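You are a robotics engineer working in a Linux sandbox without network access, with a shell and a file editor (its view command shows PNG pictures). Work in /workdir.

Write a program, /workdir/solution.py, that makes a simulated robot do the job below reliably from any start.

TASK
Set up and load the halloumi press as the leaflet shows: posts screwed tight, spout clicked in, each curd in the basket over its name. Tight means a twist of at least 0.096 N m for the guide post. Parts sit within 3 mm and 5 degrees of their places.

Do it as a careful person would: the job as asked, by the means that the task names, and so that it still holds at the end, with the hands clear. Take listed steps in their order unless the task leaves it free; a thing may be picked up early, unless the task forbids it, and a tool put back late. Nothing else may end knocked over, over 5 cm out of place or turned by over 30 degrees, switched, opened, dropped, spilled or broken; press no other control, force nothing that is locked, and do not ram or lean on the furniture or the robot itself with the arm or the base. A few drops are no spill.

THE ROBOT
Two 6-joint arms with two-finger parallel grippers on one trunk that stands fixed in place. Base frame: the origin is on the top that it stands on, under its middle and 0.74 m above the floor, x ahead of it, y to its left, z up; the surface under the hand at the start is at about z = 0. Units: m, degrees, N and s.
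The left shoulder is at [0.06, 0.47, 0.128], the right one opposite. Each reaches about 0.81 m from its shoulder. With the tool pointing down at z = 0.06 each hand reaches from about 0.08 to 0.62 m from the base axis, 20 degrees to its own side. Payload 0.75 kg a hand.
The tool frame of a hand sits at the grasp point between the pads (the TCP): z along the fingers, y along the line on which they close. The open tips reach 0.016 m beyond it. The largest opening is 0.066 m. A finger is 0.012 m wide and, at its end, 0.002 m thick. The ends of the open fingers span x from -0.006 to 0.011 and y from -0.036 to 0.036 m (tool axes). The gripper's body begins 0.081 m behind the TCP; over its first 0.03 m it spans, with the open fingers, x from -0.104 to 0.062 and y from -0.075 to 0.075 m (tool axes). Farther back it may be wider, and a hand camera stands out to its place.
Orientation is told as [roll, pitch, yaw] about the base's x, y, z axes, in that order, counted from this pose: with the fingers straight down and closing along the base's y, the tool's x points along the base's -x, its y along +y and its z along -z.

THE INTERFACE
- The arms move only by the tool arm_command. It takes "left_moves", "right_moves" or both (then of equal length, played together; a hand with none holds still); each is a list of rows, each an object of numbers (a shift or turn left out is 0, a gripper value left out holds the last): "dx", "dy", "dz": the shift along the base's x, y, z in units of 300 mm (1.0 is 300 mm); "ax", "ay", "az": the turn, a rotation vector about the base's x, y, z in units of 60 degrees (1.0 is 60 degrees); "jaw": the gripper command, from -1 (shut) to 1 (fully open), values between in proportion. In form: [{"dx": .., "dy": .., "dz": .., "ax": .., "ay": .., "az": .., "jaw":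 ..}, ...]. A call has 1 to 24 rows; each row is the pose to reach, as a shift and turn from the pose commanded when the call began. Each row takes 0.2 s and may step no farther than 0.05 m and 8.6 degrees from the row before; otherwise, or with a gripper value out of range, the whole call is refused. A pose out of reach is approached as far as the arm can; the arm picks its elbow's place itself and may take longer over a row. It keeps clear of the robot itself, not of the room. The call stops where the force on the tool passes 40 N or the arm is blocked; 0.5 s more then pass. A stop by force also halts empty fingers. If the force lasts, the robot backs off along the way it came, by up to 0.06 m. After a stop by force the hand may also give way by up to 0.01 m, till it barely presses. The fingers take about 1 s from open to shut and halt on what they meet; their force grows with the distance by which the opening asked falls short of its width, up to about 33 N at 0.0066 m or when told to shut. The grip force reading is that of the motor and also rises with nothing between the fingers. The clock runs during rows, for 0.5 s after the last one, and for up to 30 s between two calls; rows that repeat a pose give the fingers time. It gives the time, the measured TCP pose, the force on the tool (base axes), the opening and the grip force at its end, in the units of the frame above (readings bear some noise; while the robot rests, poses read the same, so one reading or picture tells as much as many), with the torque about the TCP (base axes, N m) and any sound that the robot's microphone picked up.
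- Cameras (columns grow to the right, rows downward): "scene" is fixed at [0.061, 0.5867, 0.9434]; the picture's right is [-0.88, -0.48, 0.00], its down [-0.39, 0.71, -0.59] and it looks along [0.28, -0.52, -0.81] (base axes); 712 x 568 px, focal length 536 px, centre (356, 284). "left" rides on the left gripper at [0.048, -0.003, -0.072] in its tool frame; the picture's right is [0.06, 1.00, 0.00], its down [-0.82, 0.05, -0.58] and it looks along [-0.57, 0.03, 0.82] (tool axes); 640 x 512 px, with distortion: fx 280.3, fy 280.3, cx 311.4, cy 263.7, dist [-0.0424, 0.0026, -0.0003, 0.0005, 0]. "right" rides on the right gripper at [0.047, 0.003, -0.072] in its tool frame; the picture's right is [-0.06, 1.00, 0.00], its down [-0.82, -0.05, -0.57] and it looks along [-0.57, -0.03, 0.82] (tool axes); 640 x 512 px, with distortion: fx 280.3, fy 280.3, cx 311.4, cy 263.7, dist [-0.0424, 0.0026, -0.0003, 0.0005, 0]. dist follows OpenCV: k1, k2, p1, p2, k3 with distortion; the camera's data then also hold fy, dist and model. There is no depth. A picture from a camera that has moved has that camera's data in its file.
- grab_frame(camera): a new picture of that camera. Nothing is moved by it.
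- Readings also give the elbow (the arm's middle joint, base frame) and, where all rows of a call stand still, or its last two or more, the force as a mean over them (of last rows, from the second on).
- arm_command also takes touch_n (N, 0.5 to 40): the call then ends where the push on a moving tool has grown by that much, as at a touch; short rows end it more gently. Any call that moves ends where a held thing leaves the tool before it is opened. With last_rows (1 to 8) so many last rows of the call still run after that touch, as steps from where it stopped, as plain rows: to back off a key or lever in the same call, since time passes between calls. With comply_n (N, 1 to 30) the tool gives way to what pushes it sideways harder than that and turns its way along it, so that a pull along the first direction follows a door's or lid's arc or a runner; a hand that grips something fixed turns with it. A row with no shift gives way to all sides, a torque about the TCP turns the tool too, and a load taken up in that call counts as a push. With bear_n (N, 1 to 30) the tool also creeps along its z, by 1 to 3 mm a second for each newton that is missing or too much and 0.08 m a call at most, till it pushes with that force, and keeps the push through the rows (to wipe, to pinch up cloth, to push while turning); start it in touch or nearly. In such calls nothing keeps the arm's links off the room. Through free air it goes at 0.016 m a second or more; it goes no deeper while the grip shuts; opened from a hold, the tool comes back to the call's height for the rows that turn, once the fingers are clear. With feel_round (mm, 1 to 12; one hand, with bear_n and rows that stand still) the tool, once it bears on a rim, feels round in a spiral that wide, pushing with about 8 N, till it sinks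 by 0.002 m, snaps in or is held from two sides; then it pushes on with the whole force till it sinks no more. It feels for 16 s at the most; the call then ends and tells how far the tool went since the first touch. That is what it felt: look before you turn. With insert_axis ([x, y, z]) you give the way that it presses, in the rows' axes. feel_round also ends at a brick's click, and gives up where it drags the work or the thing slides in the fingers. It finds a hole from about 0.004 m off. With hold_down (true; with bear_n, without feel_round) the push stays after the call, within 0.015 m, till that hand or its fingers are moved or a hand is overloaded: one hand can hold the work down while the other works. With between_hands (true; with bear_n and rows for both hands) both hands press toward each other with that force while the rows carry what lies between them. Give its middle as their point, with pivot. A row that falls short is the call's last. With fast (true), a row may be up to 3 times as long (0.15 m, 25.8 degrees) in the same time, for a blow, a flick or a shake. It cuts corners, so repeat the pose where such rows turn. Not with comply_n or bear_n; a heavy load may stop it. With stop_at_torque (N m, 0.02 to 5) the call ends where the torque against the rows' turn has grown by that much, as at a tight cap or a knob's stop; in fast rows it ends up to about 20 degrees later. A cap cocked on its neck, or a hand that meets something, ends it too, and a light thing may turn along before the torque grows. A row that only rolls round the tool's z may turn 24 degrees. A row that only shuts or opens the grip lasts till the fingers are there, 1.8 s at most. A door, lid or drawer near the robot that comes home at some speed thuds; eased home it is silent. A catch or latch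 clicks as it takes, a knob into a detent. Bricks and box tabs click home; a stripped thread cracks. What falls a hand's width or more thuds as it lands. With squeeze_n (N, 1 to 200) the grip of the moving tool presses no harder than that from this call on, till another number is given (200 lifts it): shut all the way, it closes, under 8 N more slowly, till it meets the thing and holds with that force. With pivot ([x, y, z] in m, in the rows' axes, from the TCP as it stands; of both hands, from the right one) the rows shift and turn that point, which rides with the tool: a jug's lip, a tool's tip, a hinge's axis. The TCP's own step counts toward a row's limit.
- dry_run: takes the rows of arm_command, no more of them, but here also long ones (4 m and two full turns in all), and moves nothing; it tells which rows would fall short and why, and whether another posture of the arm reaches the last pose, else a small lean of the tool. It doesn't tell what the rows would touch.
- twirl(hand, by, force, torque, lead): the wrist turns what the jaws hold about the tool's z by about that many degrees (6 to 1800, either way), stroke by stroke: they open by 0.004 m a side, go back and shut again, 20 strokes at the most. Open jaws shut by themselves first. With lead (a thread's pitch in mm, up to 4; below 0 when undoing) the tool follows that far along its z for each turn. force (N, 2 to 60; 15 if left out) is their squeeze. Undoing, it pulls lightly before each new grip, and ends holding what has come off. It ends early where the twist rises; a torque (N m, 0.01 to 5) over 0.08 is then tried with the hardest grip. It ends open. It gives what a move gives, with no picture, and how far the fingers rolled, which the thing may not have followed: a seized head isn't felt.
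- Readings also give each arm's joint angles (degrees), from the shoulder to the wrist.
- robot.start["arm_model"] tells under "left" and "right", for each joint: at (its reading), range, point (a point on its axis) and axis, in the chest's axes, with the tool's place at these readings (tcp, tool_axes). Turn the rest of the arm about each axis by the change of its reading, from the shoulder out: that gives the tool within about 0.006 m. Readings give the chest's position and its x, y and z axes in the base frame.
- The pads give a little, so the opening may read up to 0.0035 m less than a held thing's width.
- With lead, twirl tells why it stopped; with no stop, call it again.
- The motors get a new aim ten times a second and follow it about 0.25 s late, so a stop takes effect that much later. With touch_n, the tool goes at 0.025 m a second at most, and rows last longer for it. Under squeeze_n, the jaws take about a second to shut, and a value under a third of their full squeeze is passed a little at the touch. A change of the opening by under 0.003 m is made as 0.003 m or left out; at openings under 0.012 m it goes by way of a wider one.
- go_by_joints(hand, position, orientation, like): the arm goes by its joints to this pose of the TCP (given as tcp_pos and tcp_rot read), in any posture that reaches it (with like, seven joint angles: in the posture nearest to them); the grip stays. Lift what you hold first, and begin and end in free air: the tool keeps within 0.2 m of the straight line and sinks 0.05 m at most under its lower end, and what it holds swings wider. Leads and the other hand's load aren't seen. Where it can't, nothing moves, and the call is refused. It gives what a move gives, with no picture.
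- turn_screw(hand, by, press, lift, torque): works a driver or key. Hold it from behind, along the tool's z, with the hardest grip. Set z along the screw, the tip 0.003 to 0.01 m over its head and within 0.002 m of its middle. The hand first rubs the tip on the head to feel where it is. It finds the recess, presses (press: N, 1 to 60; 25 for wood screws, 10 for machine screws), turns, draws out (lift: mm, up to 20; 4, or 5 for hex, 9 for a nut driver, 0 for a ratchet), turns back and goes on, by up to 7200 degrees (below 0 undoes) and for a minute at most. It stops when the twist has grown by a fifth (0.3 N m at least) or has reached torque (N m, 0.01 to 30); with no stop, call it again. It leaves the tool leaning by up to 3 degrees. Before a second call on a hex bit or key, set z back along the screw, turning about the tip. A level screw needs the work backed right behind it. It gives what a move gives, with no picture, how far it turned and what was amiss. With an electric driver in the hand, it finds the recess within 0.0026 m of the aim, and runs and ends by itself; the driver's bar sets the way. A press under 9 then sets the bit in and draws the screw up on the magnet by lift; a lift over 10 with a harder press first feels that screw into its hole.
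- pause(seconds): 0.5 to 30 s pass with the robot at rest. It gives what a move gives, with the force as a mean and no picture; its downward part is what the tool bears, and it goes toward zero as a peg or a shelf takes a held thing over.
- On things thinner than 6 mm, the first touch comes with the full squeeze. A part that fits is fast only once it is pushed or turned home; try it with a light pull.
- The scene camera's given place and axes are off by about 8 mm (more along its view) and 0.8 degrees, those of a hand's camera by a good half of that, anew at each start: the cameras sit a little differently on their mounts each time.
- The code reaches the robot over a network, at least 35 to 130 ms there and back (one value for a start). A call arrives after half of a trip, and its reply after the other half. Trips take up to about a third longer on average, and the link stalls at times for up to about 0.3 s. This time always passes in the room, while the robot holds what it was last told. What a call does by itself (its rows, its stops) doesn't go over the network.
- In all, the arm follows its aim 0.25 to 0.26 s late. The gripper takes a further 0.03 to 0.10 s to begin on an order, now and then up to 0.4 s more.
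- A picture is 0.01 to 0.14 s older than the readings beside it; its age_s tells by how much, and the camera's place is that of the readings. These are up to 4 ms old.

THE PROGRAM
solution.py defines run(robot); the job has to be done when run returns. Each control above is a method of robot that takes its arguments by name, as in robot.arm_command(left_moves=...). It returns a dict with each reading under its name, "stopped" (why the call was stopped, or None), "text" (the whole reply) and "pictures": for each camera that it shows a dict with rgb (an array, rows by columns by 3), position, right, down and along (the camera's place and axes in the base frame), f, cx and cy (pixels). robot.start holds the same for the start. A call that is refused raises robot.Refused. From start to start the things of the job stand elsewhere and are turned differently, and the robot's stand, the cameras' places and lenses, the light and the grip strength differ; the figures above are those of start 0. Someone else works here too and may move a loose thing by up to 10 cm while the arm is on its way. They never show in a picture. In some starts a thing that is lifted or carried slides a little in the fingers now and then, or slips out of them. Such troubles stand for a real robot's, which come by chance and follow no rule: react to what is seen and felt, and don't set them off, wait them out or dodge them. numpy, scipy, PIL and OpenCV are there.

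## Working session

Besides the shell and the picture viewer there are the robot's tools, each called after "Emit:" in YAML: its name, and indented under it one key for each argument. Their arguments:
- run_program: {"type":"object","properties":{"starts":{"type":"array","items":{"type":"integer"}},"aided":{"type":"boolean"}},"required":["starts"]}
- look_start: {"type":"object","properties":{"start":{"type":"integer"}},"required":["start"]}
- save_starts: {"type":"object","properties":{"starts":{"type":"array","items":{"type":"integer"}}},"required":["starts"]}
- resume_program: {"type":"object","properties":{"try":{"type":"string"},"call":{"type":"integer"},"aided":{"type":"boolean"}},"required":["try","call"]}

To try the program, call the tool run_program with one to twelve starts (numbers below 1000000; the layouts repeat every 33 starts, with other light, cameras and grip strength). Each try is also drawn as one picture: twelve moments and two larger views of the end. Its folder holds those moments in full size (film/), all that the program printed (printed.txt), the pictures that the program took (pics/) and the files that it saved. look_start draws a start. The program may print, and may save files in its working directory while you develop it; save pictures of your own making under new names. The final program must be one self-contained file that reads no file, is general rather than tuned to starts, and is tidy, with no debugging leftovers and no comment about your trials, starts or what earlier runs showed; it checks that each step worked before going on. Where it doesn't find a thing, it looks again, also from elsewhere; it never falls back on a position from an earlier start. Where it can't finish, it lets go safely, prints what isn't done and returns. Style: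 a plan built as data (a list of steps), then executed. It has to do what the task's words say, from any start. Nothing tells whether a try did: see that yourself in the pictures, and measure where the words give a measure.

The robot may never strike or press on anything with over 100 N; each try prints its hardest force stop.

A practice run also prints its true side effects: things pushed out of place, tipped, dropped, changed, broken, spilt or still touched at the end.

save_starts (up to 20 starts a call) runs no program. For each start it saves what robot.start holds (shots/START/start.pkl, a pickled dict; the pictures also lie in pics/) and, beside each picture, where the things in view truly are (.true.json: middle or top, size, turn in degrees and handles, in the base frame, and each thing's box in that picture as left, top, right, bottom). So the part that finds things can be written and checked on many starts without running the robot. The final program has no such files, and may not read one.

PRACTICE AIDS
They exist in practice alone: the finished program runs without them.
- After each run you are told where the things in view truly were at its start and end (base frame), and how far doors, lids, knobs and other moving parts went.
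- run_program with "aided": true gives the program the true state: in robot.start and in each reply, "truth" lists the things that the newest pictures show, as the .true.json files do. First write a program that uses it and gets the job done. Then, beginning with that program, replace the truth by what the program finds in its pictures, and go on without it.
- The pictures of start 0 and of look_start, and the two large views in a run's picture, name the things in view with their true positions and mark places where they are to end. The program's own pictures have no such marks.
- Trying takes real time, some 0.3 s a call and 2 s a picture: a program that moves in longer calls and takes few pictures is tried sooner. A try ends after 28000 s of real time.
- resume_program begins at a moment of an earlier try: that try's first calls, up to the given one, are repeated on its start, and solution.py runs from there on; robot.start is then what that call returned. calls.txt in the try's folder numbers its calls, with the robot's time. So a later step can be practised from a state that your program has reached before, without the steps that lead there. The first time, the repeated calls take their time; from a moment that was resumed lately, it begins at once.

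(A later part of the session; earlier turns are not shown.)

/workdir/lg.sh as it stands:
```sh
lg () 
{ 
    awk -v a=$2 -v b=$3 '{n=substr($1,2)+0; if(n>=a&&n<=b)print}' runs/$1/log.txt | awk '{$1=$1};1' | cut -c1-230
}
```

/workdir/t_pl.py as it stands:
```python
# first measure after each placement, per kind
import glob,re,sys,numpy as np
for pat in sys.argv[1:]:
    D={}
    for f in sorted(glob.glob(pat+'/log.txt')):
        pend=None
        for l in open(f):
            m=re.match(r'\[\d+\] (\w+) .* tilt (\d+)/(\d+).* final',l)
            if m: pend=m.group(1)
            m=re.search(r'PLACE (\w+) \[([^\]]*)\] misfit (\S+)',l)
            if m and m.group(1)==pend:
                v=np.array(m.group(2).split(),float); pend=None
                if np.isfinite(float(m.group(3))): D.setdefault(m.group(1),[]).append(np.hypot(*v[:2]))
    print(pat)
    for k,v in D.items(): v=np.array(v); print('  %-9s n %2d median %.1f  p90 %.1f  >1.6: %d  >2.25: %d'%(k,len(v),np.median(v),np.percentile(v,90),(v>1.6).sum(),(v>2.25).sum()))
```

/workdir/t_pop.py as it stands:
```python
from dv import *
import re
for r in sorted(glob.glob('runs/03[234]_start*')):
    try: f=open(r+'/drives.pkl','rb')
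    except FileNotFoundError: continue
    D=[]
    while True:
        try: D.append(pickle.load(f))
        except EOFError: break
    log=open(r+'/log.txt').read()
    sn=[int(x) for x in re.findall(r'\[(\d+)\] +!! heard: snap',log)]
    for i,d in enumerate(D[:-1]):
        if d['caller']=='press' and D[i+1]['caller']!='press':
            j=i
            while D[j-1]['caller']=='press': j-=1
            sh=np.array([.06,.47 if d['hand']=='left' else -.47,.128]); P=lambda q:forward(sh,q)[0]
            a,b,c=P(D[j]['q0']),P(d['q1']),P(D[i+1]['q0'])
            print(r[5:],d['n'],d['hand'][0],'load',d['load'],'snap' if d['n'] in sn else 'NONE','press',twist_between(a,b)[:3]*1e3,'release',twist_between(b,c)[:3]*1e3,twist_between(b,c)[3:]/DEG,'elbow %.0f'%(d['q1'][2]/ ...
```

Emit:
run_program:
  starts: [83,104,82,113,140,127,131,130,109,144,132,123]
  aided: true

```text
start 83: the program ran to its end; ended at 4490 s after 1760 calls; force stops 0; side effects: none; picture: runs/035_start83/film.png
truly, at the start (base frame, m): draining board middle [0.453, 0.047, 0.048], turned -94.0 degrees; whey cup middle [0.292, 0.045, 0.023], turned -103.0 degrees; rush basket middle [0.518, 0.389, 0.018], turned 54.0 degrees; plain curd middle [0.669, -0.328, 0.022], turned -62.0 degrees; curd follower middle [0.365, 0.421, 0.015], turned -113.0 degrees; rush basket middle [0.368, 0.33, 0.018], turned -79.0 degrees; mint curd middle [0.176, -0.124, 0.022], turned -93.0 degrees; curd follower middle [0.224, 0.477, 0.015], turned 69.0 degrees; rush basket middle [0.461, 0.282, 0.018], turned -85.0 degrees; plain curd middle [0.5, -0.316, 0.022], turned -87.0 degrees; curd follower middle [0.437, 0.416, 0.015], turned -6.0 degrees; rush basket middle [0.639, 0.376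, 0.018], turned -41.0 degrees; chilli curd middle [0.215, -0.199, 0.028], turned 91.0 degrees; curd follower middle [0.4, 0.499, 0.015], turned -166.0 degrees; press beam middle [0.167, 0.169, 0.028], turned 102.0 degrees; press weight middle [0.3, -0.351, 0.015], turned 40.0 degrees
truly, at the end (base frame, m): draining board middle [0.454, 0.047, 0.048], turned -94.0 degrees; whey cup middle [0.389, 0.05, 0.031], turned -114.0 degrees; rush basket middle [0.495, 0.076, 0.103], turned -46.0 degrees; plain curd middle [0.492, 0.012, 0.111], turned -91.0 degrees; curd follower middle [0.492, 0.012, 0.148], turned 106.0 degrees; rush basket middle [0.491, 0.012, 0.103], turned -173.0 degrees; mint curd middle [0.497, 0.076, 0.111], turned -47.0 degrees; curd follower middle [0.486, -0.054, 0.148], turned 125.0 degrees; rush basket middle [0.486, -0.053, 0.103], turned -83.0 degrees; plain curd middle [0.5, 0.142, 0.111], turned -156.0 degrees; curd follower middle [0.496, 0.076, 0.148], turned -86.0 degrees; rush basket middle [0.501, 0.144, 0.103], turned 37.0 degrees; chilli curd middle [0.487, -0.055, 0.111], turned 131.0 degrees; curd follower middle [0.5, 0.143, 0.148], turned 152.0 degrees; press beam middle [0.493, 0.044, 0.19], turned 87.0 degrees; press weight middle [0.489, -0.022, 0.194], turned 125.0 degrees
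[800] TROUBLE step 8 the curd doesn't sit in its place
[884] TROUBLE step 9 the curd isn't where it was
[1072] TROUBLE step 10 the curd doesn't sit in its place
[1643] DONE

start 104: the program ran to its end; ended at 3979 s after 1582 calls; force stops 0; side effects: none; picture: runs/035_start104/film.png
truly, at the start (base frame, m): draining board middle [0.402, 0.007, 0.048], turned -94.0 degrees; whey cup middle [0.248, -0.1, 0.023], turned -86.0 degrees; rush basket middle [0.244, 0.339, 0.018], turned 30.0 degrees; plain curd middle [0.251, -0.311, 0.022], turned -151.0 degrees; curd follower middle [0.237, 0.236, 0.015], turned 161.0 degrees; rush basket middle [0.347, 0.252, 0.018], turned -163.0 degrees; mint curd middle [0.083, -0.139, 0.022], turned -101.0 degrees; curd follower middle [0.079, 0.103, 0.015], turned -148.0 degrees; rush basket middle [0.323, 0.451, 0.018], turned 163.0 degrees; plain curd middle [0.586, -0.39, 0.022], turned 21.0 degrees; curd follower middle [0.248, 0.075, 0.015], turned -94.0 degrees; rush basket middle [0.438, 0.332, 0.018], turned 33.0 degrees; chilli curd middle [0.345, -0.353, 0.022], turned 47.0 degrees; curd follower middle [0.631, 0.31, 0.015], turned 70.0 degrees; press beam middle [0.17, 0.0, 0.028], turned -90.0 degrees; press weight middle [0.253, -0.404, 0.015], turned -173.0 degrees
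truly, at the end (base frame, m): draining board middle [0.402, 0.008, 0.048], turned -94.0 degrees; whey cup middle [0.337, 0.012, 0.031], turned 45.0 degrees; rush basket middle [0.434, -0.092, 0.103], turned -78.0 degrees; plain curd middle [0.439, -0.027, 0.111], turned -34.0 degrees; curd follower middle [0.448, 0.106, 0.148], turned 173.0 degrees; rush basket middle [0.448, 0.104, 0.103], turned -143.0 degrees; mint curd middle [0.444, 0.038, 0.111], turned -67.0 degrees; curd follower middle [0.439, -0.027, 0.148], turned 118.0 degrees; rush basket middle [0.444, 0.038, 0.103], turned 39.0 degrees; plain curd middle [0.448, 0.106, 0.111], turned -11.0 degrees; curd follower middle [0.444, 0.039, 0.148], turned -7.0 degrees; rush basket middle [0.439, -0.027, 0.103], turned -84.0 degrees; chilli curd middle [0.433, -0.093, 0.111], turned -61.0 degrees; curd follower middle [0.432, -0.092, 0.148], turned 66.0 degrees; press beam middle [0.442, 0.005, 0.19], turned -94.0 degrees; press weight middle [0.437, -0.061, 0.194], turned 124.0 degrees
[1458] DONE

start 82: the program ran to its end; ended at 1880 s after 739 calls; force stops 0; side effects: none; picture: runs/035_start82/film.png
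truly, at the start (base frame, m): draining board middle [0.404, -0.056, 0.048], turned -88.0 degrees; whey cup middle [0.119, -0.084, 0.023], turned 157.0 degrees; rush basket middle [0.272, 0.275, 0.018], turned -168.0 degrees; plain curd middle [0.467, -0.378, 0.022], turned 0.0 degrees; curd follower middle [0.266, 0.358, 0.015], turned 55.0 degrees; rush basket middle [0.527, 0.278, 0.018], turned 180.0 degrees; mint curd middle [0.333, -0.559, 0.022], turned 151.0 degrees; curd follower middle [0.092, 0.116, 0.015], turned 37.0 degrees; rush basket middle [0.407, 0.18, 0.018], turned 72.0 degrees; plain curd middle [0.689, -0.317, 0.022], turned 45.0 degrees; curd follower middle [0.436, 0.284, 0.015], turned -131.0 degrees; rush basket middle [0.703, 0.253, 0.018], turned 177.0 degrees; chilli curd middle [0.144, -0.206, 0.022], turned -139.0 degrees; curd follower middle [0.355, 0.304, 0.015], turned -96.0 degrees; press beam middle [0.243, -0.051, 0.028], turned -90.0 degrees; press weight middle [0.223, -0.45, 0.015], turned -10.0 degrees
truly, at the end (base frame, m): draining board middle [0.404, -0.056, 0.048], turned -87.0 degrees; whey cup middle [0.338, -0.059, 0.031], turned -57.0 degrees; rush basket middle [0.442, -0.022, 0.103], turned -106.0 degrees; plain curd middle [0.467, -0.378, 0.022], turned 0.0 degrees; curd follower middle [0.266, 0.358, 0.015], turned 55.0 degrees; rush basket middle [0.438, 0.044, 0.103], turned -71.0 degrees; mint curd middle [0.333, -0.559, 0.022], turned 151.0 degrees; curd follower middle [0.092, 0.116, 0.015], turned 37.0 degrees; rush basket middle [0.444, -0.087, 0.103], turned 90.0 degrees; plain curd middle [0.689, -0.317, 0.022], turned 45.0 degrees; curd follower middle [0.436, 0.284, 0.015], turned -131.0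 degrees; rush basket middle [0.79, 0.218, 0.018], turned 174.0 degrees; chilli curd middle [0.144, -0.206, 0.022], turned -139.0 degrees; curd follower middle [0.355, 0.304, 0.015], turned -96.0 degrees; press beam middle [0.243, -0.051, 0.028], turned -90.0 degrees; press weight middle [0.223, -0.45, 0.015], turned -10.0 degrees
[604] TROUBLE step 7 the basket isn't where it was
[654]   FAILED make_room no hand can bring the basket to its place
[654] TROUBLE step 7 no hand can bring the basket to its place
[667]   FAILED make_room no hand can bring the basket to its place
[667] TROUBLE step 7 no hand can bring the basket to its place
[677]   FAILED make_room no hand can bring the basket to its place
[677] TROUBLE step 7 no hand can bring the basket to its place
[687]   FAILED make_room no hand can bring the basket to its place
[687] TROUBLE step 7 no hand can bring the basket to its place
[697]   FAILED make_room no hand can bring the basket to its place
[697] TROUBLE step 7 no hand can bring the basket to its place
[707]   FAILED make_room no hand can bring the basket to its place
[707] TROUBLE step 7 no hand can bring the basket to its place
[717]   FAILED make_room no hand can bring the basket to its place
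[717] TROUBLE step 7 no hand can bring the basket to its place
[727]   FAILED make_room no hand can bring the basket to its place
[727] TROUBLE step 7 no hand can bring the basket to its place
[737]   FAILED make_room no hand can bring the basket to its place
[737] TROUBLE step 7 no hand can bring the basket to its place
[737] GIVEN UP 7 no hand can bring the basket to its place

start 113: the program ran to its end; ended at 4638 s after 1828 calls; force stops 0; side effects: none; picture: runs/035_start113/film.png
truly, at the start (base frame, m): draining board middle [0.427, -0.045, 0.048], turned -86.0 degrees; whey cup middle [0.229, 0.031, 0.023], turned -156.0 degrees; rush basket middle [0.324, 0.346, 0.018], turned 23.0 degrees; plain curd middle [0.715, -0.453, 0.022], turned -32.0 degrees; curd follower middle [0.146, 0.199, 0.015], turned 178.0 degrees; rush basket middle [0.269, 0.122, 0.018], turned 86.0 degrees; mint curd middle [0.318, -0.39, 0.022], turned 132.0 degrees; curd follower middle [0.36, 0.245, 0.015], turned 19.0 degrees; rush basket middle [0.487, 0.212, 0.018], turned -113.0 degrees; plain curd middle [0.642, -0.373, 0.022], turned 11.0 degrees; curd follower middle [0.62, 0.305, 0.015], turned 124.0 degrees; rush basket middle [0.639, 0.188, 0.018], turned 66.0 degrees; chilli curd middle [0.579, -0.451, 0.022], turned -52.0 degrees; curd follower middle [0.572, 0.416, 0.015], turned -90.0 degrees; press beam middle [0.118, -0.042, 0.028], turned -81.0 degrees; press weight middle [0.573, -0.575, 0.015], turned 172.0 degrees
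truly, at the end (base frame, m): draining board middle [0.428, -0.045, 0.048], turned -86.0 degrees; whey cup middle [0.363, -0.049, 0.031], turned -160.0 degrees; rush basket middle [0.465, -0.008, 0.103], turned 42.0 degrees; curd follower middle [0.461, 0.059, 0.148], turned 122.0 degrees; rush basket middle [0.46, 0.057, 0.103], turned 98.0 degrees; rush basket middle [0.469, -0.075, 0.103], turned -94.0 degrees; plain curd middle [0.462, 0.057, 0.111], turned 15.0 degrees; curd follower middle [0.464, -0.009, 0.148], turned 54.0 degrees; rush basket middle [0.475, -0.141, 0.103], turned -3.0 degrees; chilli curd middle [0.475, -0.139, 0.111], turned -176.0 degrees; curd follower middle [0.475, -0.14, 0.148], turned -109.0 degrees; press beam middle [0.467, -0.041, 0.19], turned -86.0 degrees; press weight middle [0.463, 0.025, 0.194], turned 161.0 degrees; press weight middle [0.473, -0.107, 0.194], turned -38.0 degrees; whey spout middle [0.392, -0.048, 0.074], turned -86.0 degrees; guide post middle [0.479, -0.199, 0.148], turned -57.0 degrees
[508] TROUBLE step 3 the spout doesn't click in
[1100] TROUBLE step 11 the curd doesn't sit in its place
[1184] TROUBLE step 11 the curd doesn't sit in its place
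[1721] DONE

start 140: the program ran to its end; ended at 4195 s after 1640 calls; force stops 0; side effects: none; picture: runs/035_start140/film.png
truly, at the start (base frame, m): draining board middle [0.441, 0.004, 0.048], turned -85.0 degrees; whey cup middle [0.285, -0.077, 0.023], turned -97.0 degrees; rush basket middle [0.338, 0.445, 0.018], turned 140.0 degrees; plain curd middle [0.491, -0.234, 0.028], turned -114.0 degrees; curd follower middle [0.493, 0.444, 0.015], turned -15.0 degrees; rush basket middle [0.078, 0.143, 0.018], turned 138.0 degrees; mint curd middle [0.323, -0.46, 0.022], turned 76.0 degrees; curd follower middle [0.307, 0.337, 0.015], turned 132.0 degrees; rush basket middle [0.688, 0.358, 0.018], turned -86.0 degrees; plain curd middle [0.369, -0.367, 0.022], turned 102.0 degrees; curd follower middle [0.252, 0.19, 0.015], turned 114.0 degrees; rush basket middle [0.544, 0.279, 0.018], turned -159.0 degrees; chilli curd middle [0.466, -0.495, 0.022], turned 5.0 degrees; curd follower middle [0.42, 0.28, 0.015], turned -34.0 degrees; press beam middle [0.174, -0.039, 0.028], turned -95.0 degrees; press weight middle [0.586, -0.388, 0.015], turned 5.0 degrees
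truly, at the end (base frame, m): draining board middle [0.441, 0.005, 0.048], turned -86.0 degrees; whey cup middle [0.375, 0.001, 0.031], turned -56.0 degrees; rush basket middle [0.473, 0.106, 0.103], turned 121.0 degrees; plain curd middle [0.473, 0.107, 0.111], turned -139.0 degrees; curd follower middle [0.478, 0.04, 0.148], turned 176.0 degrees; rush basket middle [0.484, -0.024, 0.103], turned 104.0 degrees; mint curd middle [0.478, 0.04, 0.111], turned 50.0 degrees; curd follower middle [0.486, -0.089, 0.148], turned 54.0 degrees; rush basket middle [0.486, -0.091, 0.103], turned 180.0 degrees; plain curd middle [0.484, -0.024, 0.111], turned -157.0 degrees; curd follower middle [0.482, -0.025, 0.148], turned 73.0 degrees; rush basket middle [0.478, 0.04, 0.103], turned -162.0 degrees; chilli curd middle [0.487, -0.09, 0.111], turned -157.0 degrees; curd follower middle [0.473, 0.107, 0.148], turned 8.0 degrees; press beam middle [0.48, 0.007, 0.19], turned -86.0 degrees; press weight middle [0.476, 0.074, 0.194], turned -20.0 degrees
[773] TROUBLE step 8 the right arm has no straight way there
[1528] DONE

start 127: the program ran to its end; ended at 4256 s after 1644 calls; force stops 0; side effects: none; picture: runs/035_start127/film.png
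truly, at the start (base frame, m): draining board middle [0.444, 0.067, 0.048], turned -91.0 degrees; whey cup middle [0.32, -0.307, 0.023], turned -145.0 degrees; rush basket middle [0.419, 0.423, 0.018], turned 154.0 degrees; plain curd middle [0.365, -0.206, 0.028], turned -88.0 degrees; curd follower middle [0.18, 0.373, 0.015], turned -5.0 degrees; rush basket middle [0.32, 0.466, 0.018], turned 115.0 degrees; mint curd middle [0.089, -0.021, 0.022], turned 168.0 degrees; curd follower middle [0.431, 0.316, 0.015], turned 91.0 degrees; rush basket middle [0.526, 0.417, 0.018], turned -96.0 degrees; plain curd middle [0.552, -0.391, 0.022], turned 63.0 degrees; curd follower middle [0.149, 0.232, 0.015], turned 162.0 degrees; rush basket middle [0.566, 0.319, 0.018], turned 115.0 degrees; chilli curd middle [0.194, -0.272, 0.022], turned -175.0 degrees; curd follower middle [0.674, 0.384, 0.015], turned -19.0 degrees; press beam middle [0.261, 0.086, 0.028], turned -104.0 degrees; press weight middle [0.469, -0.414, 0.015], turned 27.0 degrees
truly, at the end (base frame, m): draining board middle [0.445, 0.067, 0.048], turned -91.0 degrees; whey cup middle [0.38, 0.068, 0.031], turned -92.0 degrees; rush basket middle [0.483, 0.033, 0.103], turned 39.0 degrees; plain curd middle [0.484, 0.166, 0.111], turned -5.0 degrees; curd follower middle [0.483, -0.032, 0.148], turned 153.0 degrees; rush basket middle [0.485, 0.166, 0.103], turned 107.0 degrees; mint curd middle [0.484, 0.1, 0.111], turned -102.0 degrees; curd follower middle [0.485, 0.099, 0.148], turned 173.0 degrees; rush basket middle [0.485, 0.1, 0.103], turned -155.0 degrees; plain curd middle [0.482, 0.033, 0.111], turned 40.0 degrees; curd follower middle [0.486, 0.165, 0.148], turned -161.0 degrees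; rush basket middle [0.483, -0.033, 0.103], turned 115.0 degrees; chilli curd middle [0.483, -0.031, 0.111], turned -85.0 degrees; curd follower middle [0.484, 0.033, 0.148], turned -95.0 degrees; press beam middle [0.485, 0.066, 0.19], turned -91.0 degrees; press weight middle [0.484, 0.0, 0.194], turned 169.0 degrees
[873] TROUBLE step 9 the curd doesn't sit in its place
[1553] DONE

start 131: the program ran to its end; ended at 4054 s after 1589 calls; force stops 0; side effects: none; picture: runs/035_start131/film.png
truly, at the start (base frame, m): draining board middle [0.38, -0.039, 0.048], turned 94.0 degrees; whey cup middle [0.146, -0.103, 0.023], turned 84.0 degrees; rush basket middle [0.123, 0.16, 0.018], turned -122.0 degrees; plain curd middle [0.609, -0.327, 0.022], turned 81.0 degrees; rush basket middle [0.316, 0.254, 0.018], turned 179.0 degrees; mint curd middle [0.36, -0.317, 0.028], turned 127.0 degrees; curd follower middle [0.35, 0.394, 0.015], turned 132.0 degrees; rush basket middle [0.408, 0.214, 0.018], turned -92.0 degrees; plain curd middle [0.603, -0.469, 0.022], turned -83.0 degrees; curd follower middle [0.51, 0.235, 0.015], turned 36.0 degrees; rush basket middle [0.656, 0.24, 0.018], turned 42.0 degrees; chilli curd middle [0.444, -0.361, 0.022], turned -9.0 degrees; curd follower middle [0.544, 0.11, 0.015], turned 90.0 degrees; press beam middle [0.22, -0.05, 0.028], turned -90.0 degrees; press weight middle [0.426, -0.539, 0.015], turned 132.0 degrees; press weight middle [0.359, -0.438, 0.015], turned 100.0 degrees
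truly, at the end (base frame, m): draining board middle [0.378, -0.04, 0.048], turned 93.0 degrees; whey cup middle [0.445, -0.036, 0.031], turned -115.0 degrees; plain curd middle [0.338, -0.008, 0.111], turned 127.0 degrees; curd follower middle [0.338, -0.008, 0.148], turned 2.0 degrees; rush basket middle [0.341, -0.076, 0.103], turned -123.0 degrees; mint curd middle [0.342, -0.074, 0.111], turned 70.0 degrees; curd follower middle [0.334, 0.057, 0.148], turned -173.0 degrees; rush basket middle [0.338, -0.008, 0.103], turned -96.0 degrees; rush basket middle [0.334, 0.056, 0.103], turned 113.0 degrees; chilli curd middle [0.334, 0.056, 0.111], turned -51.0 degrees; curd follower middle [0.341, -0.075, 0.148], turned 86.0 degrees; press beam middle [0.34, -0.042, 0.19], turned -87.0 degrees; press weight middle [0.337, 0.024, 0.194], turned 98.0 degrees; press weight middle [0.344, -0.108, 0.194], turned -71.0 degrees; whey spout middle [0.414, -0.038, 0.074], turned 93.0 degrees; guide post middle [0.347, -0.199, 0.148], turned -58.0 degrees
[584] TROUBLE step 5 the basket isn't where it was
[950] TROUBLE step 10 the curd doesn't sit in its place
[1485] DONE

start 130: the program ran to its end; ended at 4368 s after 1688 calls; force stops 0; side effects: none; picture: runs/035_start130/film.png
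truly, at the start (base frame, m): draining board middle [0.421, 0.0, 0.048], turned -90.0 degrees; whey cup middle [0.293, -0.141, 0.023], turned -95.0 degrees; plain curd middle [0.689, -0.282, 0.022], turned 29.0 degrees; curd follower middle [0.09, 0.048, 0.015], turned -49.0 degrees; rush basket middle [0.285, 0.254, 0.018], turned 168.0 degrees; mint curd middle [0.337, -0.447, 0.022], turned 167.0 degrees; curd follower middle [0.414, 0.382, 0.015], turned -143.0 degrees; rush basket middle [0.5, 0.293, 0.018], turned 116.0 degrees; plain curd middle [0.615, -0.308, 0.022], turned -93.0 degrees; curd follower middle [0.704, 0.321, 0.015], turned 166.0 degrees; rush basket middle [0.579, 0.425, 0.018], turned 64.0 degrees; chilli curd middle [0.237, -0.372, 0.022], turned 13.0 degrees; curd follower middle [0.411, 0.28, 0.015], turned 26.0 degrees; press beam middle [0.225, 0.012, 0.028], turned -89.0 degrees; press weight middle [0.461, -0.431, 0.015], turned -43.0 degrees; press weight middle [0.646, -0.487, 0.015], turned 21.0 degrees
truly, at the end (base frame, m): draining board middle [0.42, 0.001, 0.048], turned -90.0 degrees; whey cup middle [0.355, 0.002, 0.031], turned 74.0 degrees; rush basket middle [0.46, -0.098, 0.103], turned 24.0 degrees; plain curd middle [0.459, -0.032, 0.111], turned 5.0 degrees; curd follower middle [0.459, -0.032, 0.148], turned -147.0 degrees; rush basket middle [0.46, 0.099, 0.103], turned 145.0 degrees; mint curd middle [0.46, 0.033, 0.111], turned 136.0 degrees; curd follower middle [0.459, 0.033, 0.148], turned 134.0 degrees; rush basket middle [0.458, -0.032, 0.103], turned 129.0 degrees; plain curd middle [0.46, 0.099, 0.111], turned -19.0 degrees; curd follower middle [0.458, -0.098, 0.148], turned 150.0 degrees; rush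 basket middle [0.46, 0.034, 0.103], turned -28.0 degrees; chilli curd middle [0.458, -0.096, 0.111], turned 56.0 degrees; curd follower middle [0.46, 0.1, 0.148], turned -72.0 degrees; press beam middle [0.46, 0.002, 0.19], turned -90.0 degrees; press weight middle [0.462, 0.067, 0.194], turned 98.0 degrees
[717] TROUBLE step 7 the basket doesn't sit in its place
[1003] TROUBLE step 10 the curd doesn't sit in its place
[1583] DONE

start 109: the program ran to its end; ended at 4397 s after 1718 calls; force stops 0; side effects: none; picture: runs/035_start109/film.png
truly, at the start (base frame, m): draining board middle [0.424, -0.049, 0.048], turned -90.0 degrees; whey cup middle [0.269, -0.096, 0.023], turned -83.0 degrees; rush basket middle [0.488, 0.283, 0.018], turned -156.0 degrees; plain curd middle [0.572, -0.446, 0.022], turned 74.0 degrees; curd follower middle [0.212, 0.304, 0.015], turned -54.0 degrees; rush basket middle [0.157, 0.173, 0.018], turned 74.0 degrees; mint curd middle [0.53, -0.335, 0.025], turned 143.0 degrees; curd follower middle [0.33, 0.325, 0.015], turned 136.0 degrees; rush basket middle [0.252, 0.087, 0.018], turned 167.0 degrees; plain curd middle [0.336, -0.306, 0.028], turned -108.0 degrees; curd follower middle [0.409, 0.185, 0.015], turned -87.0 degrees; rush basket middle [0.464, 0.378, 0.018], turned 146.0 degrees; chilli curd middle [0.295, -0.497, 0.022], turned 118.0 degrees; curd follower middle [0.609, 0.405, 0.015], turned -30.0 degrees; press beam middle [0.145, -0.117, 0.028], turned 93.0 degrees; press weight middle [0.222, -0.387, 0.015], turned 86.0 degrees
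truly, at the end (base frame, m): draining board middle [0.425, -0.05, 0.048], turned -89.0 degrees; whey cup middle [0.36, -0.052, 0.031], turned 107.0 degrees; rush basket middle [0.464, -0.082, 0.103], turned 94.0 degrees; plain curd middle [0.464, -0.081, 0.111], turned -157.0 degrees; curd follower middle [0.467, -0.149, 0.148], turned 30.0 degrees; rush basket middle [0.464, -0.016, 0.103], turned 54.0 degrees; mint curd middle [0.464, -0.017, 0.111], turned 85.0 degrees; curd follower middle [0.464, -0.017, 0.148], turned 160.0 degrees; rush basket middle [0.461, 0.049, 0.103], turned 95.0 degrees; plain curd middle [0.461, 0.049, 0.111], turned 135.0 degrees; curd follower middle [0.462, 0.048, 0.148], turned -70.0 degrees; rush basket middle [0.468, -0.148, 0.103], turned 65.0 degrees; chilli curd middle [0.466, -0.148, 0.111], turned -52.0 degrees; curd follower middle [0.464, -0.082, 0.148], turned -118.0 degrees; press beam middle [0.465, -0.048, 0.19], turned 91.0 degrees; press weight middle [0.467, -0.114, 0.194], turned -55.0 degrees
[795] TROUBLE step 8 the curd doesn't sit in its place
[883] TROUBLE step 9 the curd isn't where it was
[1613] DONE

start 144: the program ran to its end; ended at 3914 s after 1536 calls; force stops 0; side effects: none; picture: runs/035_start144/film.png
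truly, at the start (base frame, m): draining board middle [0.428, -0.004, 0.048], turned -90.0 degrees; whey cup middle [0.221, -0.147, 0.023], turned -37.0 degrees; rush basket middle [0.222, 0.086, 0.018], turned -144.0 degrees; plain curd middle [0.477, -0.301, 0.022], turned 156.0 degrees; curd follower middle [0.447, 0.271, 0.015], turned 88.0 degrees; rush basket middle [0.182, 0.218, 0.018], turned 105.0 degrees; mint curd middle [0.297, -0.39, 0.022], turned -164.0 degrees; curd follower middle [0.311, 0.449, 0.015], turned -30.0 degrees; rush basket middle [0.355, 0.302, 0.018], turned 179.0 degrees; plain curd middle [0.31, -0.518, 0.022], turned -109.0 degrees; curd follower middle [0.266, 0.168, 0.015], turned 95.0 degrees; rush basket middle [0.534, 0.472, 0.018], turned -88.0 degrees; chilli curd middle [0.294, -0.317, 0.022], turned 178.0 degrees; curd follower middle [0.533, 0.384, 0.015], turned -4.0 degrees; press beam middle [0.098, -0.024, 0.028], turned 96.0 degrees; press weight middle [0.486, -0.55, 0.015], turned 48.0 degrees
truly, at the end (base frame, m): draining board middle [0.428, -0.005, 0.048], turned -91.0 degrees; whey cup middle [0.364, -0.004, 0.031], turned 120.0 degrees; rush basket middle [0.467, -0.039, 0.103], turned -106.0 degrees; plain curd middle [0.471, 0.092, 0.111], turned 133.0 degrees; curd follower middle [0.465, -0.105, 0.148], turned 109.0 degrees; rush basket middle [0.466, -0.104, 0.103], turned 69.0 degrees; mint curd middle [0.469, 0.027, 0.111], turned 172.0 degrees; curd follower middle [0.466, -0.04, 0.148], turned -23.0 degrees; rush basket middle [0.468, 0.026, 0.103], turned 73.0 degrees; plain curd middle [0.467, -0.039, 0.111], turned 64.0 degrees; curd follower middle [0.469, 0.092, 0.148], turned -137.0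 degrees; rush basket middle [0.469, 0.091, 0.103], turned -21.0 degrees; chilli curd middle [0.467, -0.104, 0.111], turned -175.0 degrees; curd follower middle [0.467, 0.026, 0.148], turned -17.0 degrees; press beam middle [0.468, -0.006, 0.19], turned 89.0 degrees; press weight middle [0.468, 0.06, 0.194], turned 10.0 degrees
[1018] TROUBLE step 13 the follower isn't where it was
[1423] DONE

start 132: the program ran to its end; ended at 4528 s after 1771 calls; force stops 0; side effects: none; picture: runs/035_start132/film.png
truly, at the start (base frame, m): draining board middle [0.38, -0.047, 0.048], turned -90.0 degrees; whey cup middle [0.281, -0.529, 0.023], turned 87.0 degrees; rush basket middle [0.28, 0.264, 0.018], turned 64.0 degrees; plain curd middle [0.272, -0.384, 0.022], turned 71.0 degrees; curd follower middle [0.547, 0.263, 0.015], turned 32.0 degrees; rush basket middle [0.165, 0.239, 0.018], turned 116.0 degrees; mint curd middle [0.156, -0.302, 0.022], turned -140.0 degrees; curd follower middle [0.433, 0.327, 0.015], turned -145.0 degrees; rush basket middle [0.187, 0.356, 0.018], turned -160.0 degrees; plain curd middle [0.711, -0.398, 0.022], turned -105.0 degrees; curd follower middle [0.644, 0.276, 0.015], turned -104.0 degrees; rush basket middle [0.43, 0.202, 0.018], turned 147.0 degrees; chilli curd middle [0.462, -0.403, 0.022], turned -178.0 degrees; curd follower middle [0.567, 0.356, 0.015], turned -12.0 degrees; press beam middle [0.238, -0.02, 0.028], turned -92.0 degrees; press weight middle [0.46, -0.502, 0.015], turned 145.0 degrees
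truly, at the end (base frame, m): draining board middle [0.383, -0.046, 0.048], turned -89.0 degrees; whey cup middle [0.318, -0.048, 0.031], turned -106.0 degrees; rush basket middle [0.422, -0.013, 0.103], turned -10.0 degrees; plain curd middle [0.421, 0.053, 0.111], turned -169.0 degrees; curd follower middle [0.423, 0.053, 0.148], turned 4.0 degrees; rush basket middle [0.421, 0.052, 0.103], turned 147.0 degrees; mint curd middle [0.421, -0.013, 0.111], turned 108.0 degrees; curd follower middle [0.424, -0.079, 0.148], turned -77.0 degrees; rush basket middle [0.424, -0.145, 0.103], turned 20.0 degrees; plain curd middle [0.424, -0.078, 0.111], turned -120.0 degrees; curd follower middle [0.424, -0.145, 0.148], turned -96.0 degrees; rush basket middle [0.423, -0.079, 0.103], turned 162.0 degrees; chilli curd middle [0.425, -0.144, 0.111], turned 78.0 degrees; curd follower middle [0.421, -0.012, 0.148], turned -161.0 degrees; press beam middle [0.423, -0.046, 0.19], turned -90.0 degrees; press weight middle [0.422, 0.02, 0.194], turned 100.0 degrees
[742] TROUBLE step 8 the right arm has no straight way there
[995] TROUBLE step 10 the curd doesn't sit in its place
[1210] TROUBLE step 13 the follower isn't where it was
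[1664] DONE

start 123: the program ran to its end; ended at 3991 s after 1542 calls; force stops 0; side effects: none; picture: runs/035_start123/film.png
truly, at the start (base frame, m): draining board middle [0.448, 0.012, 0.048], turned -86.0 degrees; whey cup middle [0.287, 0.16, 0.023], turned 11.0 degrees; rush basket middle [0.044, 0.209, 0.018], turned -117.0 degrees; plain curd middle [0.262, -0.328, 0.026], turned -151.0 degrees; curd follower middle [0.232, 0.418, 0.015], turned -103.0 degrees; rush basket middle [0.283, 0.245, 0.018], turned 79.0 degrees; mint curd middle [0.132, -0.179, 0.022], turned -174.0 degrees; curd follower middle [0.456, 0.362, 0.015], turned 96.0 degrees; rush basket middle [0.435, 0.274, 0.018], turned -114.0 degrees; plain curd middle [0.528, -0.45, 0.022], turned -3.0 degrees; curd follower middle [0.533, 0.356, 0.015], turned -159.0 degrees; rush basket middle [0.455, 0.444, 0.018], turned 94.0 degrees; chilli curd middle [0.443, -0.419, 0.022], turned 178.0 degrees; curd follower middle [0.532, 0.243, 0.015], turned -78.0 degrees; press beam middle [0.215, 0.016, 0.028], turned -88.0 degrees; press weight middle [0.234, -0.453, 0.015], turned -21.0 degrees
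truly, at the end (base frame, m): draining board middle [0.448, 0.013, 0.048], turned -86.0 degrees; whey cup middle [0.383, 0.008, 0.031], turned -120.0 degrees; rush basket middle [0.481, 0.114, 0.103], turned 120.0 degrees; plain curd middle [0.48, 0.115, 0.111], turned -26.0 degrees; curd follower middle [0.495, -0.083, 0.148], turned -31.0 degrees; rush basket middle [0.493, -0.082, 0.103], turned -14.0 degrees; mint curd middle [0.485, 0.048, 0.111], turned -154.0 degrees; curd follower middle [0.485, 0.049, 0.148], turned 116.0 degrees; rush basket middle [0.49, -0.018, 0.103], turned -94.0 degrees; plain curd middle [0.49, -0.016, 0.111], turned -80.0 degrees; curd follower middle [0.48, 0.114, 0.148], turned 55.0 degrees; rush basket middle [0.485, 0.047, 0.103], turned -6.0 degrees; chilli curd middle [0.494, -0.082, 0.111], turned -72.0 degrees; curd follower middle [0.49, -0.016, 0.148], turned -29.0 degrees; press beam middle [0.488, 0.015, 0.19], turned -86.0 degrees; press weight middle [0.492, -0.051, 0.194], turned -84.0 degrees
[711] TROUBLE step 8 the right arm has no straight way there
[1444] DONE
```

```bash
cd /workdir && . ./lg.sh && lg 035_start140 735 790 | head -40; echo; lg 035_start132 700 745 | head -30; echo; lg 035_start123 680 712 | tail -20
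```

```text
[736] measure board found 0.70 moved [-0. -0.4 0.9 0. -0. -0.1]
[736] measure board found 0.80 moved [ 0.2 -0.1 -0.3 -0. -0. -0. ]
[736] measure board found 0.88 moved [-0.8 0.1 -0.5 -0. 0. 0. ]
[736] measure basket found 0.91 moved [-0.5 0.3 -0.6 0.1 0.1 0. ]
[736] merit 0.99
[736] PLACE basket [-0.5 0.4 -0.6 0.1 0.1 0. ] misfit 0.23 board [480. 6.7] 3.63
[736] === STEP 8 curd
[736] SAVED
[753] measure board found 0.76 moved [-0.5 -0.5 -0.9 0. -0. 0.1]
[753] measure board found 0.83 moved [-0.2 0.9 -0.3 -0. -0. 0. ]
[753] measure board found 0.84 moved [-0.1 -0.3 0.3 -0. -0. -0. ]
[753] measure basket found 0.95 moved [ 0.1 0.2 -0.7 0. -0. 0. ]
[753] merit 1.08
[753] PLACE basket [ 0.1 0.2 -0.7 0. -0. 0. ] misfit 0.13 board [479.7 6.3] 3.68
[753] curd plain [ 490.7 -234.7 27.3] right tilt 56/56 pinch [ 0. 0. 42.5] cost 8.8 -> [473.4 105.2 89.7] final
[759] sight curd found 1.00 moved [ 0. -0.7 1.9 0. -0. 0. ]
[759] merit 1.20
[762] settle [ 0.6 -0.5 -1. ] -> [-0.1 0. 0.8 0.3 0.3 0.1] in 2
[763] sight curd found 1.00 moved [-0.2 0.3 0.2 0. -0. 0. ]
[763] merit 1.13
[764] settle [ 0.2 -0.2 -0.3] -> [ 0.2 -0.2 -0.3 0.1 -0.3 -0.1] in 0
[765] grip w 47.5 f 4.3 F [ 1.7 -0.1 -0.4] M [0.06, 0.04, -0.01]
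[767] fit_in_hand curd found 0.99 moved [-0.4 0.5 -0.2 0. -0.2 -0. ]
[767] clarity 13.9
[773] fit_in_hand curd found 0.84 moved [ -4.7 -0.3 5.4 0. -22.2 -0. ]
[773] bring board found 0.92 moved [-0.6 0.1 0.9 -0. -0. 0.1]
[773] settle [-10.5 -10.8 -14.4] -> [-10.5 -10.8 -14.4 -12.7 18.4 -0.1] in 0
[773] TROUBLE step 8 the right arm has no straight way there
[773] -- free_hands
[773] -- set_down curd
[780] fit_in_hand curd found 0.97 moved [-0.1 0.5 0.2 -0. -0.2 0. ]
[781] settle [ -0.4 0.1 -12.1] -> [-0.2 1. 2.1 0.1 -0.2 -0.1] in 1
[783] lower to 0: -0.1 lateral [-1.5 0.2 -0.9 -0.7] z [-0.8 -1.9] rot [-0.3 -0.3 -0.2] w 47.5 f 4.3 F [3.9 1.9 0.6] M [0.04, 0.08, -0.03]
[785] peek held curd 0.98 [ 0.1 0.1 0.1 0.2 -0.1 -0. ] w 47.5 f 4.5 F [-1.3 0.1 -2.7] M [0.08, -0.08, -0.05]
[787] peek open curd 1.00 [ 0.2 -0.1 0.1 0.1 -0.3 -0. ] w 65.5 f 0.1 F [ 0.2 1.3 -1.3] M [0.07, 0.01, -0.02]
[789] peek away curd 1.00 [ 0.1 -0.2 0. 0.2 -0.3 -0. ] w 65.5 f 0.2 F [-1.9 -0.3 -1.2] M [0.06, -0.06, -0.08]
[789] -- locate_board

[712] measure board found 0.83 moved [ 0.5 -0.6 -0.4 -0. 0. 0. ]
[712] measure board found 0.78 moved [ 0.2 0.2 0.6 -0. -0. 0. ]
[712] measure board found 0.90 moved [ 0.1 -0.2 -0.3 0. 0.1 0.1]
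[712] measure basket found 0.93 moved [-0.2 0.3 -0.9 0.1 0.1 0. ]
[712] merit 1.08
[712] PLACE basket [-0.2 0.3 -0.9 0.1 0.1 0. ] misfit 0.21 board [429.2 -46.3] 0.53
[712] === STEP 8 curd
[712] SAVED
[725] measure board found 0.83 moved [-0. 0.1 0.1 0. -0. 0.1]
[725] measure board found 0.86 moved [ 0.1 0.4 0.2 -0. 0. -0. ]
[725] measure board found 0.87 moved [-0.2 -0.1 -0.1 0. -0. 0. ]
[725] measure basket found 0.95 moved [-0.9 -1.2 -0.8 -0. 0.1 -0. ]
[725] merit 1.09
[725] PLACE basket [-0.9 -1.2 -0.8 -0. 0.1 -0. ] misfit 0.53 board [429.4 -46.1] 0.60
[725] curd plain [ 278.7 -384.8 22. ] right tilt 32/32 pinch [-0. 0. 42.5] cost 7.0 -> [427.9 52.3 89.9] final
[730] sight curd found 1.00 moved [-0.9 1.3 0.1 0. -0. -0. ]
[730] merit 1.05
[731] settle [ 0.2 -0.2 0.3] -> [ 0.2 -0.2 0.3 0. -0.1 -0.1] in 0
[732] sight curd found 1.00 moved [-0.2 -0.1 0.2 0. -0. -0. ]
[732] merit 1.06
[734] settle [ 0.6 -0.4 -1.7] -> [ 0.2 0.1 -0.1 0. -0.4 -0.2] in 1
[735] grip w 47.5 f 2.2 F [ 0.7 -2.1 0.7] M [0.08, 0.06, 0.06]
[737] fit_in_hand curd found 1.00 moved [-0. -0.4 -0.2 0.1 -0.1 -0.1]
[737] clarity 14.2
[742] fit_in_hand curd found 0.98 moved [ -4.5 -0.9 2.4 1.5 -13.5 -0.9]
[742] bring board found 0.93 moved [-0.3 0.4 0.3 -0. -0. 0.1]
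[742] settle [ -8.1 -5.9 -12. ] -> [ -8.1 -5.9 -12. -9.5 9.5 0.4] in 0
[742] TROUBLE step 8 the right arm has no straight way there
[742] -- free_hands
[742] -- set_down curd

[696] measure board found 0.82 moved [ 0.1 0.1 -0.1 0. -0. -0. ]
[696] measure basket found 0.96 moved [-0.1 -0.8 -0.4 0. 0.1 0. ]
[696] merit 1.08
[696] PLACE basket [-0.1 -0.8 -0.4 0. 0.1 0. ] misfit 0.28 board [482. 19.2] 4.60
[696] curd plain [ 259.2 -326.3 26.4] right tilt 37/56 pinch [ 0. 0. 42.5] cost 9.5 -> [474. 117.5 90.2] final
[699] sight curd found 1.00 moved [ 0.5 -0.8 0.1 -0. 0. -0. ]
[699] merit 1.13
[700] settle [ 0.3 -0. -0.3] -> [ 0.3 -0. -0.3 -0. -0.1 -0.1] in 0
[701] sight curd found 1.00 moved [-0.1 -0.1 0.2 -0. 0. 0. ]
[701] merit 1.09
[702] settle [-0.2 -0.6 -0.5] -> [-0.2 -0.6 -0.5 -0.1 -0.1 0. ] in 0
[703] grip w 47.5 f 2.5 F [1.3 2.1 0.1] M [-0.12, 0.04, -0.06]
[705] fit_in_hand curd found 0.98 moved [-0.2 0.7 0.4 0.1 -0.2 -0.2]
[705] clarity 15.1
[711] fit_in_hand curd found 0.91 moved [-2.3 0.2 3. -0.1 -9.7 0. ]
[711] bring board found 0.92 moved [-0.5 0.7 -0. 0. -0. 0. ]
[711] settle [ -7.9 -2.5 -13. ] -> [ -7.9 -2.5 -13. -6.7 7.3 0.3] in 0
[711] TROUBLE step 8 the right arm has no straight way there
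[711] -- free_hands
[711] -- set_down curd
```

```bash
cd /workdir && . ./lg.sh && lg 035_start113 455 600 | grep -v -e merit -e 'measure board' | head -70; python3 t_pop.py | grep 035_ | cut -c1-200; grep -h ASIDE runs/035_*/log.txt | awk '{$1=$1};1' | head -30
```

```text
[456] spout [195.4 -4.5 7.7] right tilt 16/16 pinch [12. 0. 13.] cost 5.6 -> [423.9 -48.6 68.7] final
[463] sight spout found 0.93 moved [-0.6 -1.9 1.9 0. -0. 0.1]
[464] settle [-0. 0.4 -0.4] -> [-0. 0.4 -0.4 -0. -0.1 -0.1] in 0
[465] sight spout found 0.91 moved [ 0.1 0.1 1. 0. -0. -0. ]
[467] settle [-1.3 1. -1.5] -> [-0.5 -0.5 -0.2 -0.3 -0.1 0.1] in 1
[468] grip w 22.7 f 29.3 F [-0.4 -0.5 -0.3] M [-0.02, -0.05, -0.07]
[470] fit_in_hand spout found 0.90 moved [ 0.9 0.8 0.1 -0. -0. 0. ]
[470] clarity 28.8
[476] fit_in_hand spout found 0.85 moved [-0.6 -0.9 -0.2 0.2 -0. -0.1]
[476] bring board found 0.94 moved [-0.2 -1.2 -0.7 0.1 0. 0. ]
[481] settle [ 0.4 -0.1 -11.9] -> [0.1 0.4 0.9 0.3 0.1 0.1] in 5
[486] lower to 10: 9.8 lateral [-0.5 -0.6 -0.7 -1.5 -0. 0.4 0. -0.1 0.5 -0.4] z [-0.5 -1.2 1.1 0.2 -0.3] rot [-0. -0. -0.1] w 22.7 f 29.0 F [-5.1 -6.8 -2.2] M [0.12, 0.0, 0.0]
[493] settle [ 0.5 -0.4 -0.3] -> [ 0.6 0.2 -0.8 0.1 -0.1 -0. ] in 7 trace [-0.7 -0.9 2.4 -0.1 -1.1 -0.8 0.5 0.8 0.5 -0.1 1.1 -0.3 -0.8 -1.3 -0.7 -0.9 -1.2 0.4 0.6 0.2 -0.8]
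[498] lower to 0: 0.6 lateral [-0.2 -0.6 0.1 -0.4 0.2 0.1 0.4 -0.1 0.7 -0.2] z [-0.7 0.8 -0.7 -2.7 -4.6] rot [0.4 0.1 0.5] w 22.7 f 29.2 F [-2.9 -1.7 1.1] M [0.04, -0.01, -0.05]
[499] press -10 [ 0.1 -0. 0.2 -0. 0.1 0.2] w 22.7 f 28.9 F [ 0.6 -0.2 6.2] M [-0.12, -0.08, -0.08]
[500] press -15 [ 0.1 0.1 0.1 -0. 0. 0.2] w 22.7 f 28.9 F [-2.8 -3.4 6.9] M [0.14, -0.13, -0.07]
[501] press -20 [ 0. -0. 0.2 -0. 0.1 -0. ] w 22.7 f 29.2 F [-1.4 0.6 10.8] M [0.08, -0.15, 0.05]
[502] press -25 [ 0.1 -0.1 0.5 0.1 0. 0. ] w 22.7 f 29.2 F [ 1.4 2.8 17.2] M [-0.14, -0.14, -0.01]
[503] press -30 [ 0.5 0.3 1.2 -0. 0.2 -0.1] w 22.7 f 29.1 F [-0.6 -0.9 16.9] M [0.13, -0.01, 0.11]
[504] press -35 [ 0.5 0.2 1.2 0.3 -0.2 -0. ] w 22.7 f 28.2 F [ 2.7 2.3 23.6] M [0.07, -0.16, 0.11]
[505] press -40 [ 0.6 0.3 1.3 -0.1 0.1 0. ] w 22.7 f 29.1 F [-3. -3.6 22.9] M [0.42, -0.19, 0.16]
[506] press -45 [ 0.6 0.2 1.3 0.2 -0.1 0.1] w 22.7 f 29.5 F [-0.2 1.7 29.7] M [0.32, -0.07, 0.0]
[507] press -50 [ 0.6 0.3 1.4 -0. -0.2 0.3] w 22.7 f 28.8 F [-1.4 -0.2 32.5] M [0.31, -0.07, -0.05]
[508] TROUBLE step 3 the spout doesn't click in
[508] -- free_hands
[508] -- set_down spout
[515] fit_in_hand spout found 0.87 moved [ 0.6 0.8 0.2 0.1 -0.1 -0.3]
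[516] settle [ -1.1 0.1 -10.6] -> [ 0.3 0.3 -0.1 -0.1 -0.1 0.1] in 1
[518] lower to 0: 0.4 lateral [ 0.7 0.3 0.5 -0.5] z [ 0.5 -0.4] rot [-0.1 -0.3 -0.2] w 22.7 f 28.8 F [ 1.2 2.4 -0.1] M [-0.09, 0.12, -0.04]
[521] -- locate_board
[531] locate_board board found 0.85 moved [ 0.9 -1.1 -0.4 0. 0.1 0.2]
[531] locate_board board found 0.85 moved [ 0.2 -0.1 0.1 0. 0.1 0. ]
[531] spout [194.4 -5.6 10.8] right tilt 9/8 pinch [12. 0. 13.] cost 5.4 -> [424.6 -49.6 68.2] final
[535] sight spout found 0.91 moved [ 0.2 0.2 -0.2 -0. -0. -0.2]
[540] settle [1.2 1.1 1.6] -> [-0.2 -0.3 -0.2 -0.2 0.1 0.1] in 4
[541] sight spout found 0.88 moved [ 0. -0.3 0.4 -0. 0. 0.2]
[543] settle [ 0.4 1.3 -1.7] -> [ 0.1 0.4 0.8 0.1 -0. 0. ] in 1
[544] grip w 23.1 f 28.3 F [1.9 2.8 0.5] M [-0.1, -0.02, 0.04]
[546] fit_in_hand spout found 0.86 moved [ 0.7 0.7 -0. -0. -0.2 0.5]
[546] clarity 19.0
[552] fit_in_hand spout found 0.88 moved [-0.4 -0.8 -0.2 0.1 -0. 0.1]
[552] bring board found 0.91 moved [-0.7 -0. -0.6 0.1 0. -0.2]
[556] settle [ 1.1 0.4 -11.7] -> [ 0.1 -0.2 -1.1 -0.1 -0. 0. ] in 4
[563] lower to 10: 8.8 lateral [ 0.2 0. 0.9 1.2 -0.7 -0.2 1.1 1. 0.7 0.8 0.4 0.3 0.1 -0.2] z [ 2.2 1.5 0.1 0.3 0. -0.5 0.8] rot [ 0.7 -0.2 -0.1] w 22.7 f 28.6 F [-0.6 -1.6 -1.2] M [0.1, 0.01, 0.0]
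[563] settle [ 0.1 -0.2 0.7] -> [ 0.1 -0.2 0.7 0.7 -0.2 -0.1] in 0
[569] lower to 0: 5.1 lateral [-0. -1.5 0.7 0.5 0.1 -1.1 0. -1.1 -0.2 -1.3 0.8 0.3] z [-1.7 -0.6 -4.4 -4.3 -4.4 -5.1] rot [0.4 0.3 0.2] w 22.7 f 28.9 F [-5.7 -9. -1.8] M [0.11, -0.05, -0.07]
[571] fit_in_hand spout found 0.88 moved [-0.3 -0.3 0.2 0.1 0. -0.2]
[571] bring board found 0.91 moved [-0.8 -0. -0.3 0.1 0. -0.2]
[573] settle [ 2.1 -0. -10.2] -> [-0. -0. -0. 0.1 0. 0. ] in 2
[579] lower to 10: 9.1 lateral [ 0.3 0.3 0.8 0.5 0.5 1.3 -0.2 -0.5 -0.1 -0.2 -0.3 -0.8] z [ 0.1 1. 0. -0.1 0.8 0.4] rot [0.3 0.3 0.2] w 22.7 f 29.0 F [4.2 5.9 0.5] M [-0.02, 0.15, -0.08]
[580] settle [-0.3 -0.8 0.4] -> [-0. -0.3 0.3 0.4 0.2 0.1] in 1
[583] lower to 0: 0.5 lateral [ 0.5 -0.1 0.2 -0.3 0.3 -0.3] z [-0.1 0.5 -0.5] rot [ 0.6 -0.6 0.1] w 22.7 f 29.1 F [5.7 7.2 2.8] M [-0.08, 0.11, -0.04]
[584] press -10 [-0. -0. 0.2 0.1 0.1 0.1] w 22.7 f 29.9 F [3.9 6.2 7.9] M [-0.06, 0.02, -0.13]
[585] press -15 [0.1 0.3 0.2 0.1 0.1 0. ] w 22.7 f 29.0 F [-4.1 -5.4 6. ] M [0.17, -0.21, -0.07]
[586] press -20 [-0. 0.2 0.3 0.4 0. -0. ] w 22.7 f 28.8 F [-4.4 -4.7 11.7] M [0.12, -0.2, -0.06]
[587] press -25 [-0. 0.1 0.3 0.2 0.1 -0.2] w 22.7 f 29.7 F [ 1. 1.7 16.7] M [-0.06, -0.08, -0.06]
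[588] !! heard: snap
[588] press -30 [ 0.5 0.1 1.1 0.2 0. -0.1] w 22.7 f 29.3 F [-2.4 -3.2 17.2] M [0.23, -0.29, -0.08]
[90] ASIDE post [-24.2 -42.4 21.5 -19.9 -0.2 0.1] clarity 3.9
[240] ASIDE post [-23. 44.1 19.5 -9.9 -17.4 0.3] clarity 10.9
[1372] ASIDE weight [-51.4 1.7 17.7 -0.2 0.1 -0.1] clarity 2.9
[87] ASIDE post [-24.8 -44.6 20.2 10. 17.4 -0.1] clarity 8.3
[95] ASIDE post [-26.3 -42.2 20.5 -10.2 17.2 0.3] clarity 9.1
[95] ASIDE post [-24.5 -42.9 21.7 -19.9 -0. -0.1] clarity 5.9
[245] ASIDE post [-50.4 0.4 20.2 -20.2 0. 0.1] clarity 7.0
[281] ASIDE post [-24.9 43.9 18.7 -19.9 -0.4 -0. ] clarity 5.2
[1391] ASIDE beam [-50.2 -2.4 19.8 -0. -0. -0.5] clarity 7.8
[91] ASIDE post [ 27.8 -45.3 19.2 -0.2 0.4 -0.3] clarity 4.7
[257] ASIDE post [24.6 42.8 19.6 20. 0.2 -0.1] clarity 8.9
[87] ASIDE post [-24.6 -44.4 19.2 -20.4 0.1 0.1] clarity 7.5
[239] ASIDE post [-25.4 43.9 19.5 20. 0.1 0.1] clarity 5.9
[99] ASIDE post [-25. -44.1 20.1 -19.8 -0. -0.1] clarity 5.3
[97] ASIDE post [-24.8 -42.6 21.3 -19.7 -0.1 0.2] clarity 7.1
[248] ASIDE post [-25.9 43.3 21. -19.8 0. 0.2] clarity 4.8
[84] ASIDE post [-52.8 1.1 16. -0.4 0.3 0.2] clarity 8.0
[288] ASIDE post [-25.9 44.5 19.3 20.1 0.1 0. ] clarity 7.2
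```

```bash
cd /workdir && python3 t_pl.py 'runs/035_*' | cut -c1-220 | tail -40; grep -c . /dev/null; for r in runs/035_*; do echo $r $(grep -c 'lower to 0' $r/log.txt) $(grep -E 'BALK|thud|left the tool' $r/log.txt | cut -c1-90 | awk '{$1=$1};1' | tr '\n' '|'); done
```

```text
runs/035_*
  post      n 24 median 0.5  p90 0.7  >1.6: 0  >2.25: 0
  cup       n 12 median 0.6  p90 0.9  >1.6: 0  >2.25: 0
  spout     n 12 median 0.2  p90 0.3  >1.6: 0  >2.25: 0
  basket    n 48 median 0.7  p90 1.4  >1.6: 2  >2.25: 0
  curd      n 53 median 1.2  p90 2.2  >1.6: 14  >2.25: 5
  follower  n 44 median 0.7  p90 1.2  >1.6: 1  >2.25: 0
  beam      n 11 median 0.7  p90 0.9  >1.6: 0  >2.25: 0
  weight    n 22 median 0.9  p90 1.7  >1.6: 6  >2.25: 0
0
runs/035_start104 20
runs/035_start109 26
runs/035_start113 27
runs/035_start123 22
runs/035_start127 24
runs/035_start130 25
runs/035_start131 22
runs/035_start132 25
runs/035_start140 22
runs/035_start144 20
runs/035_start82 7
runs/035_start83 24
```

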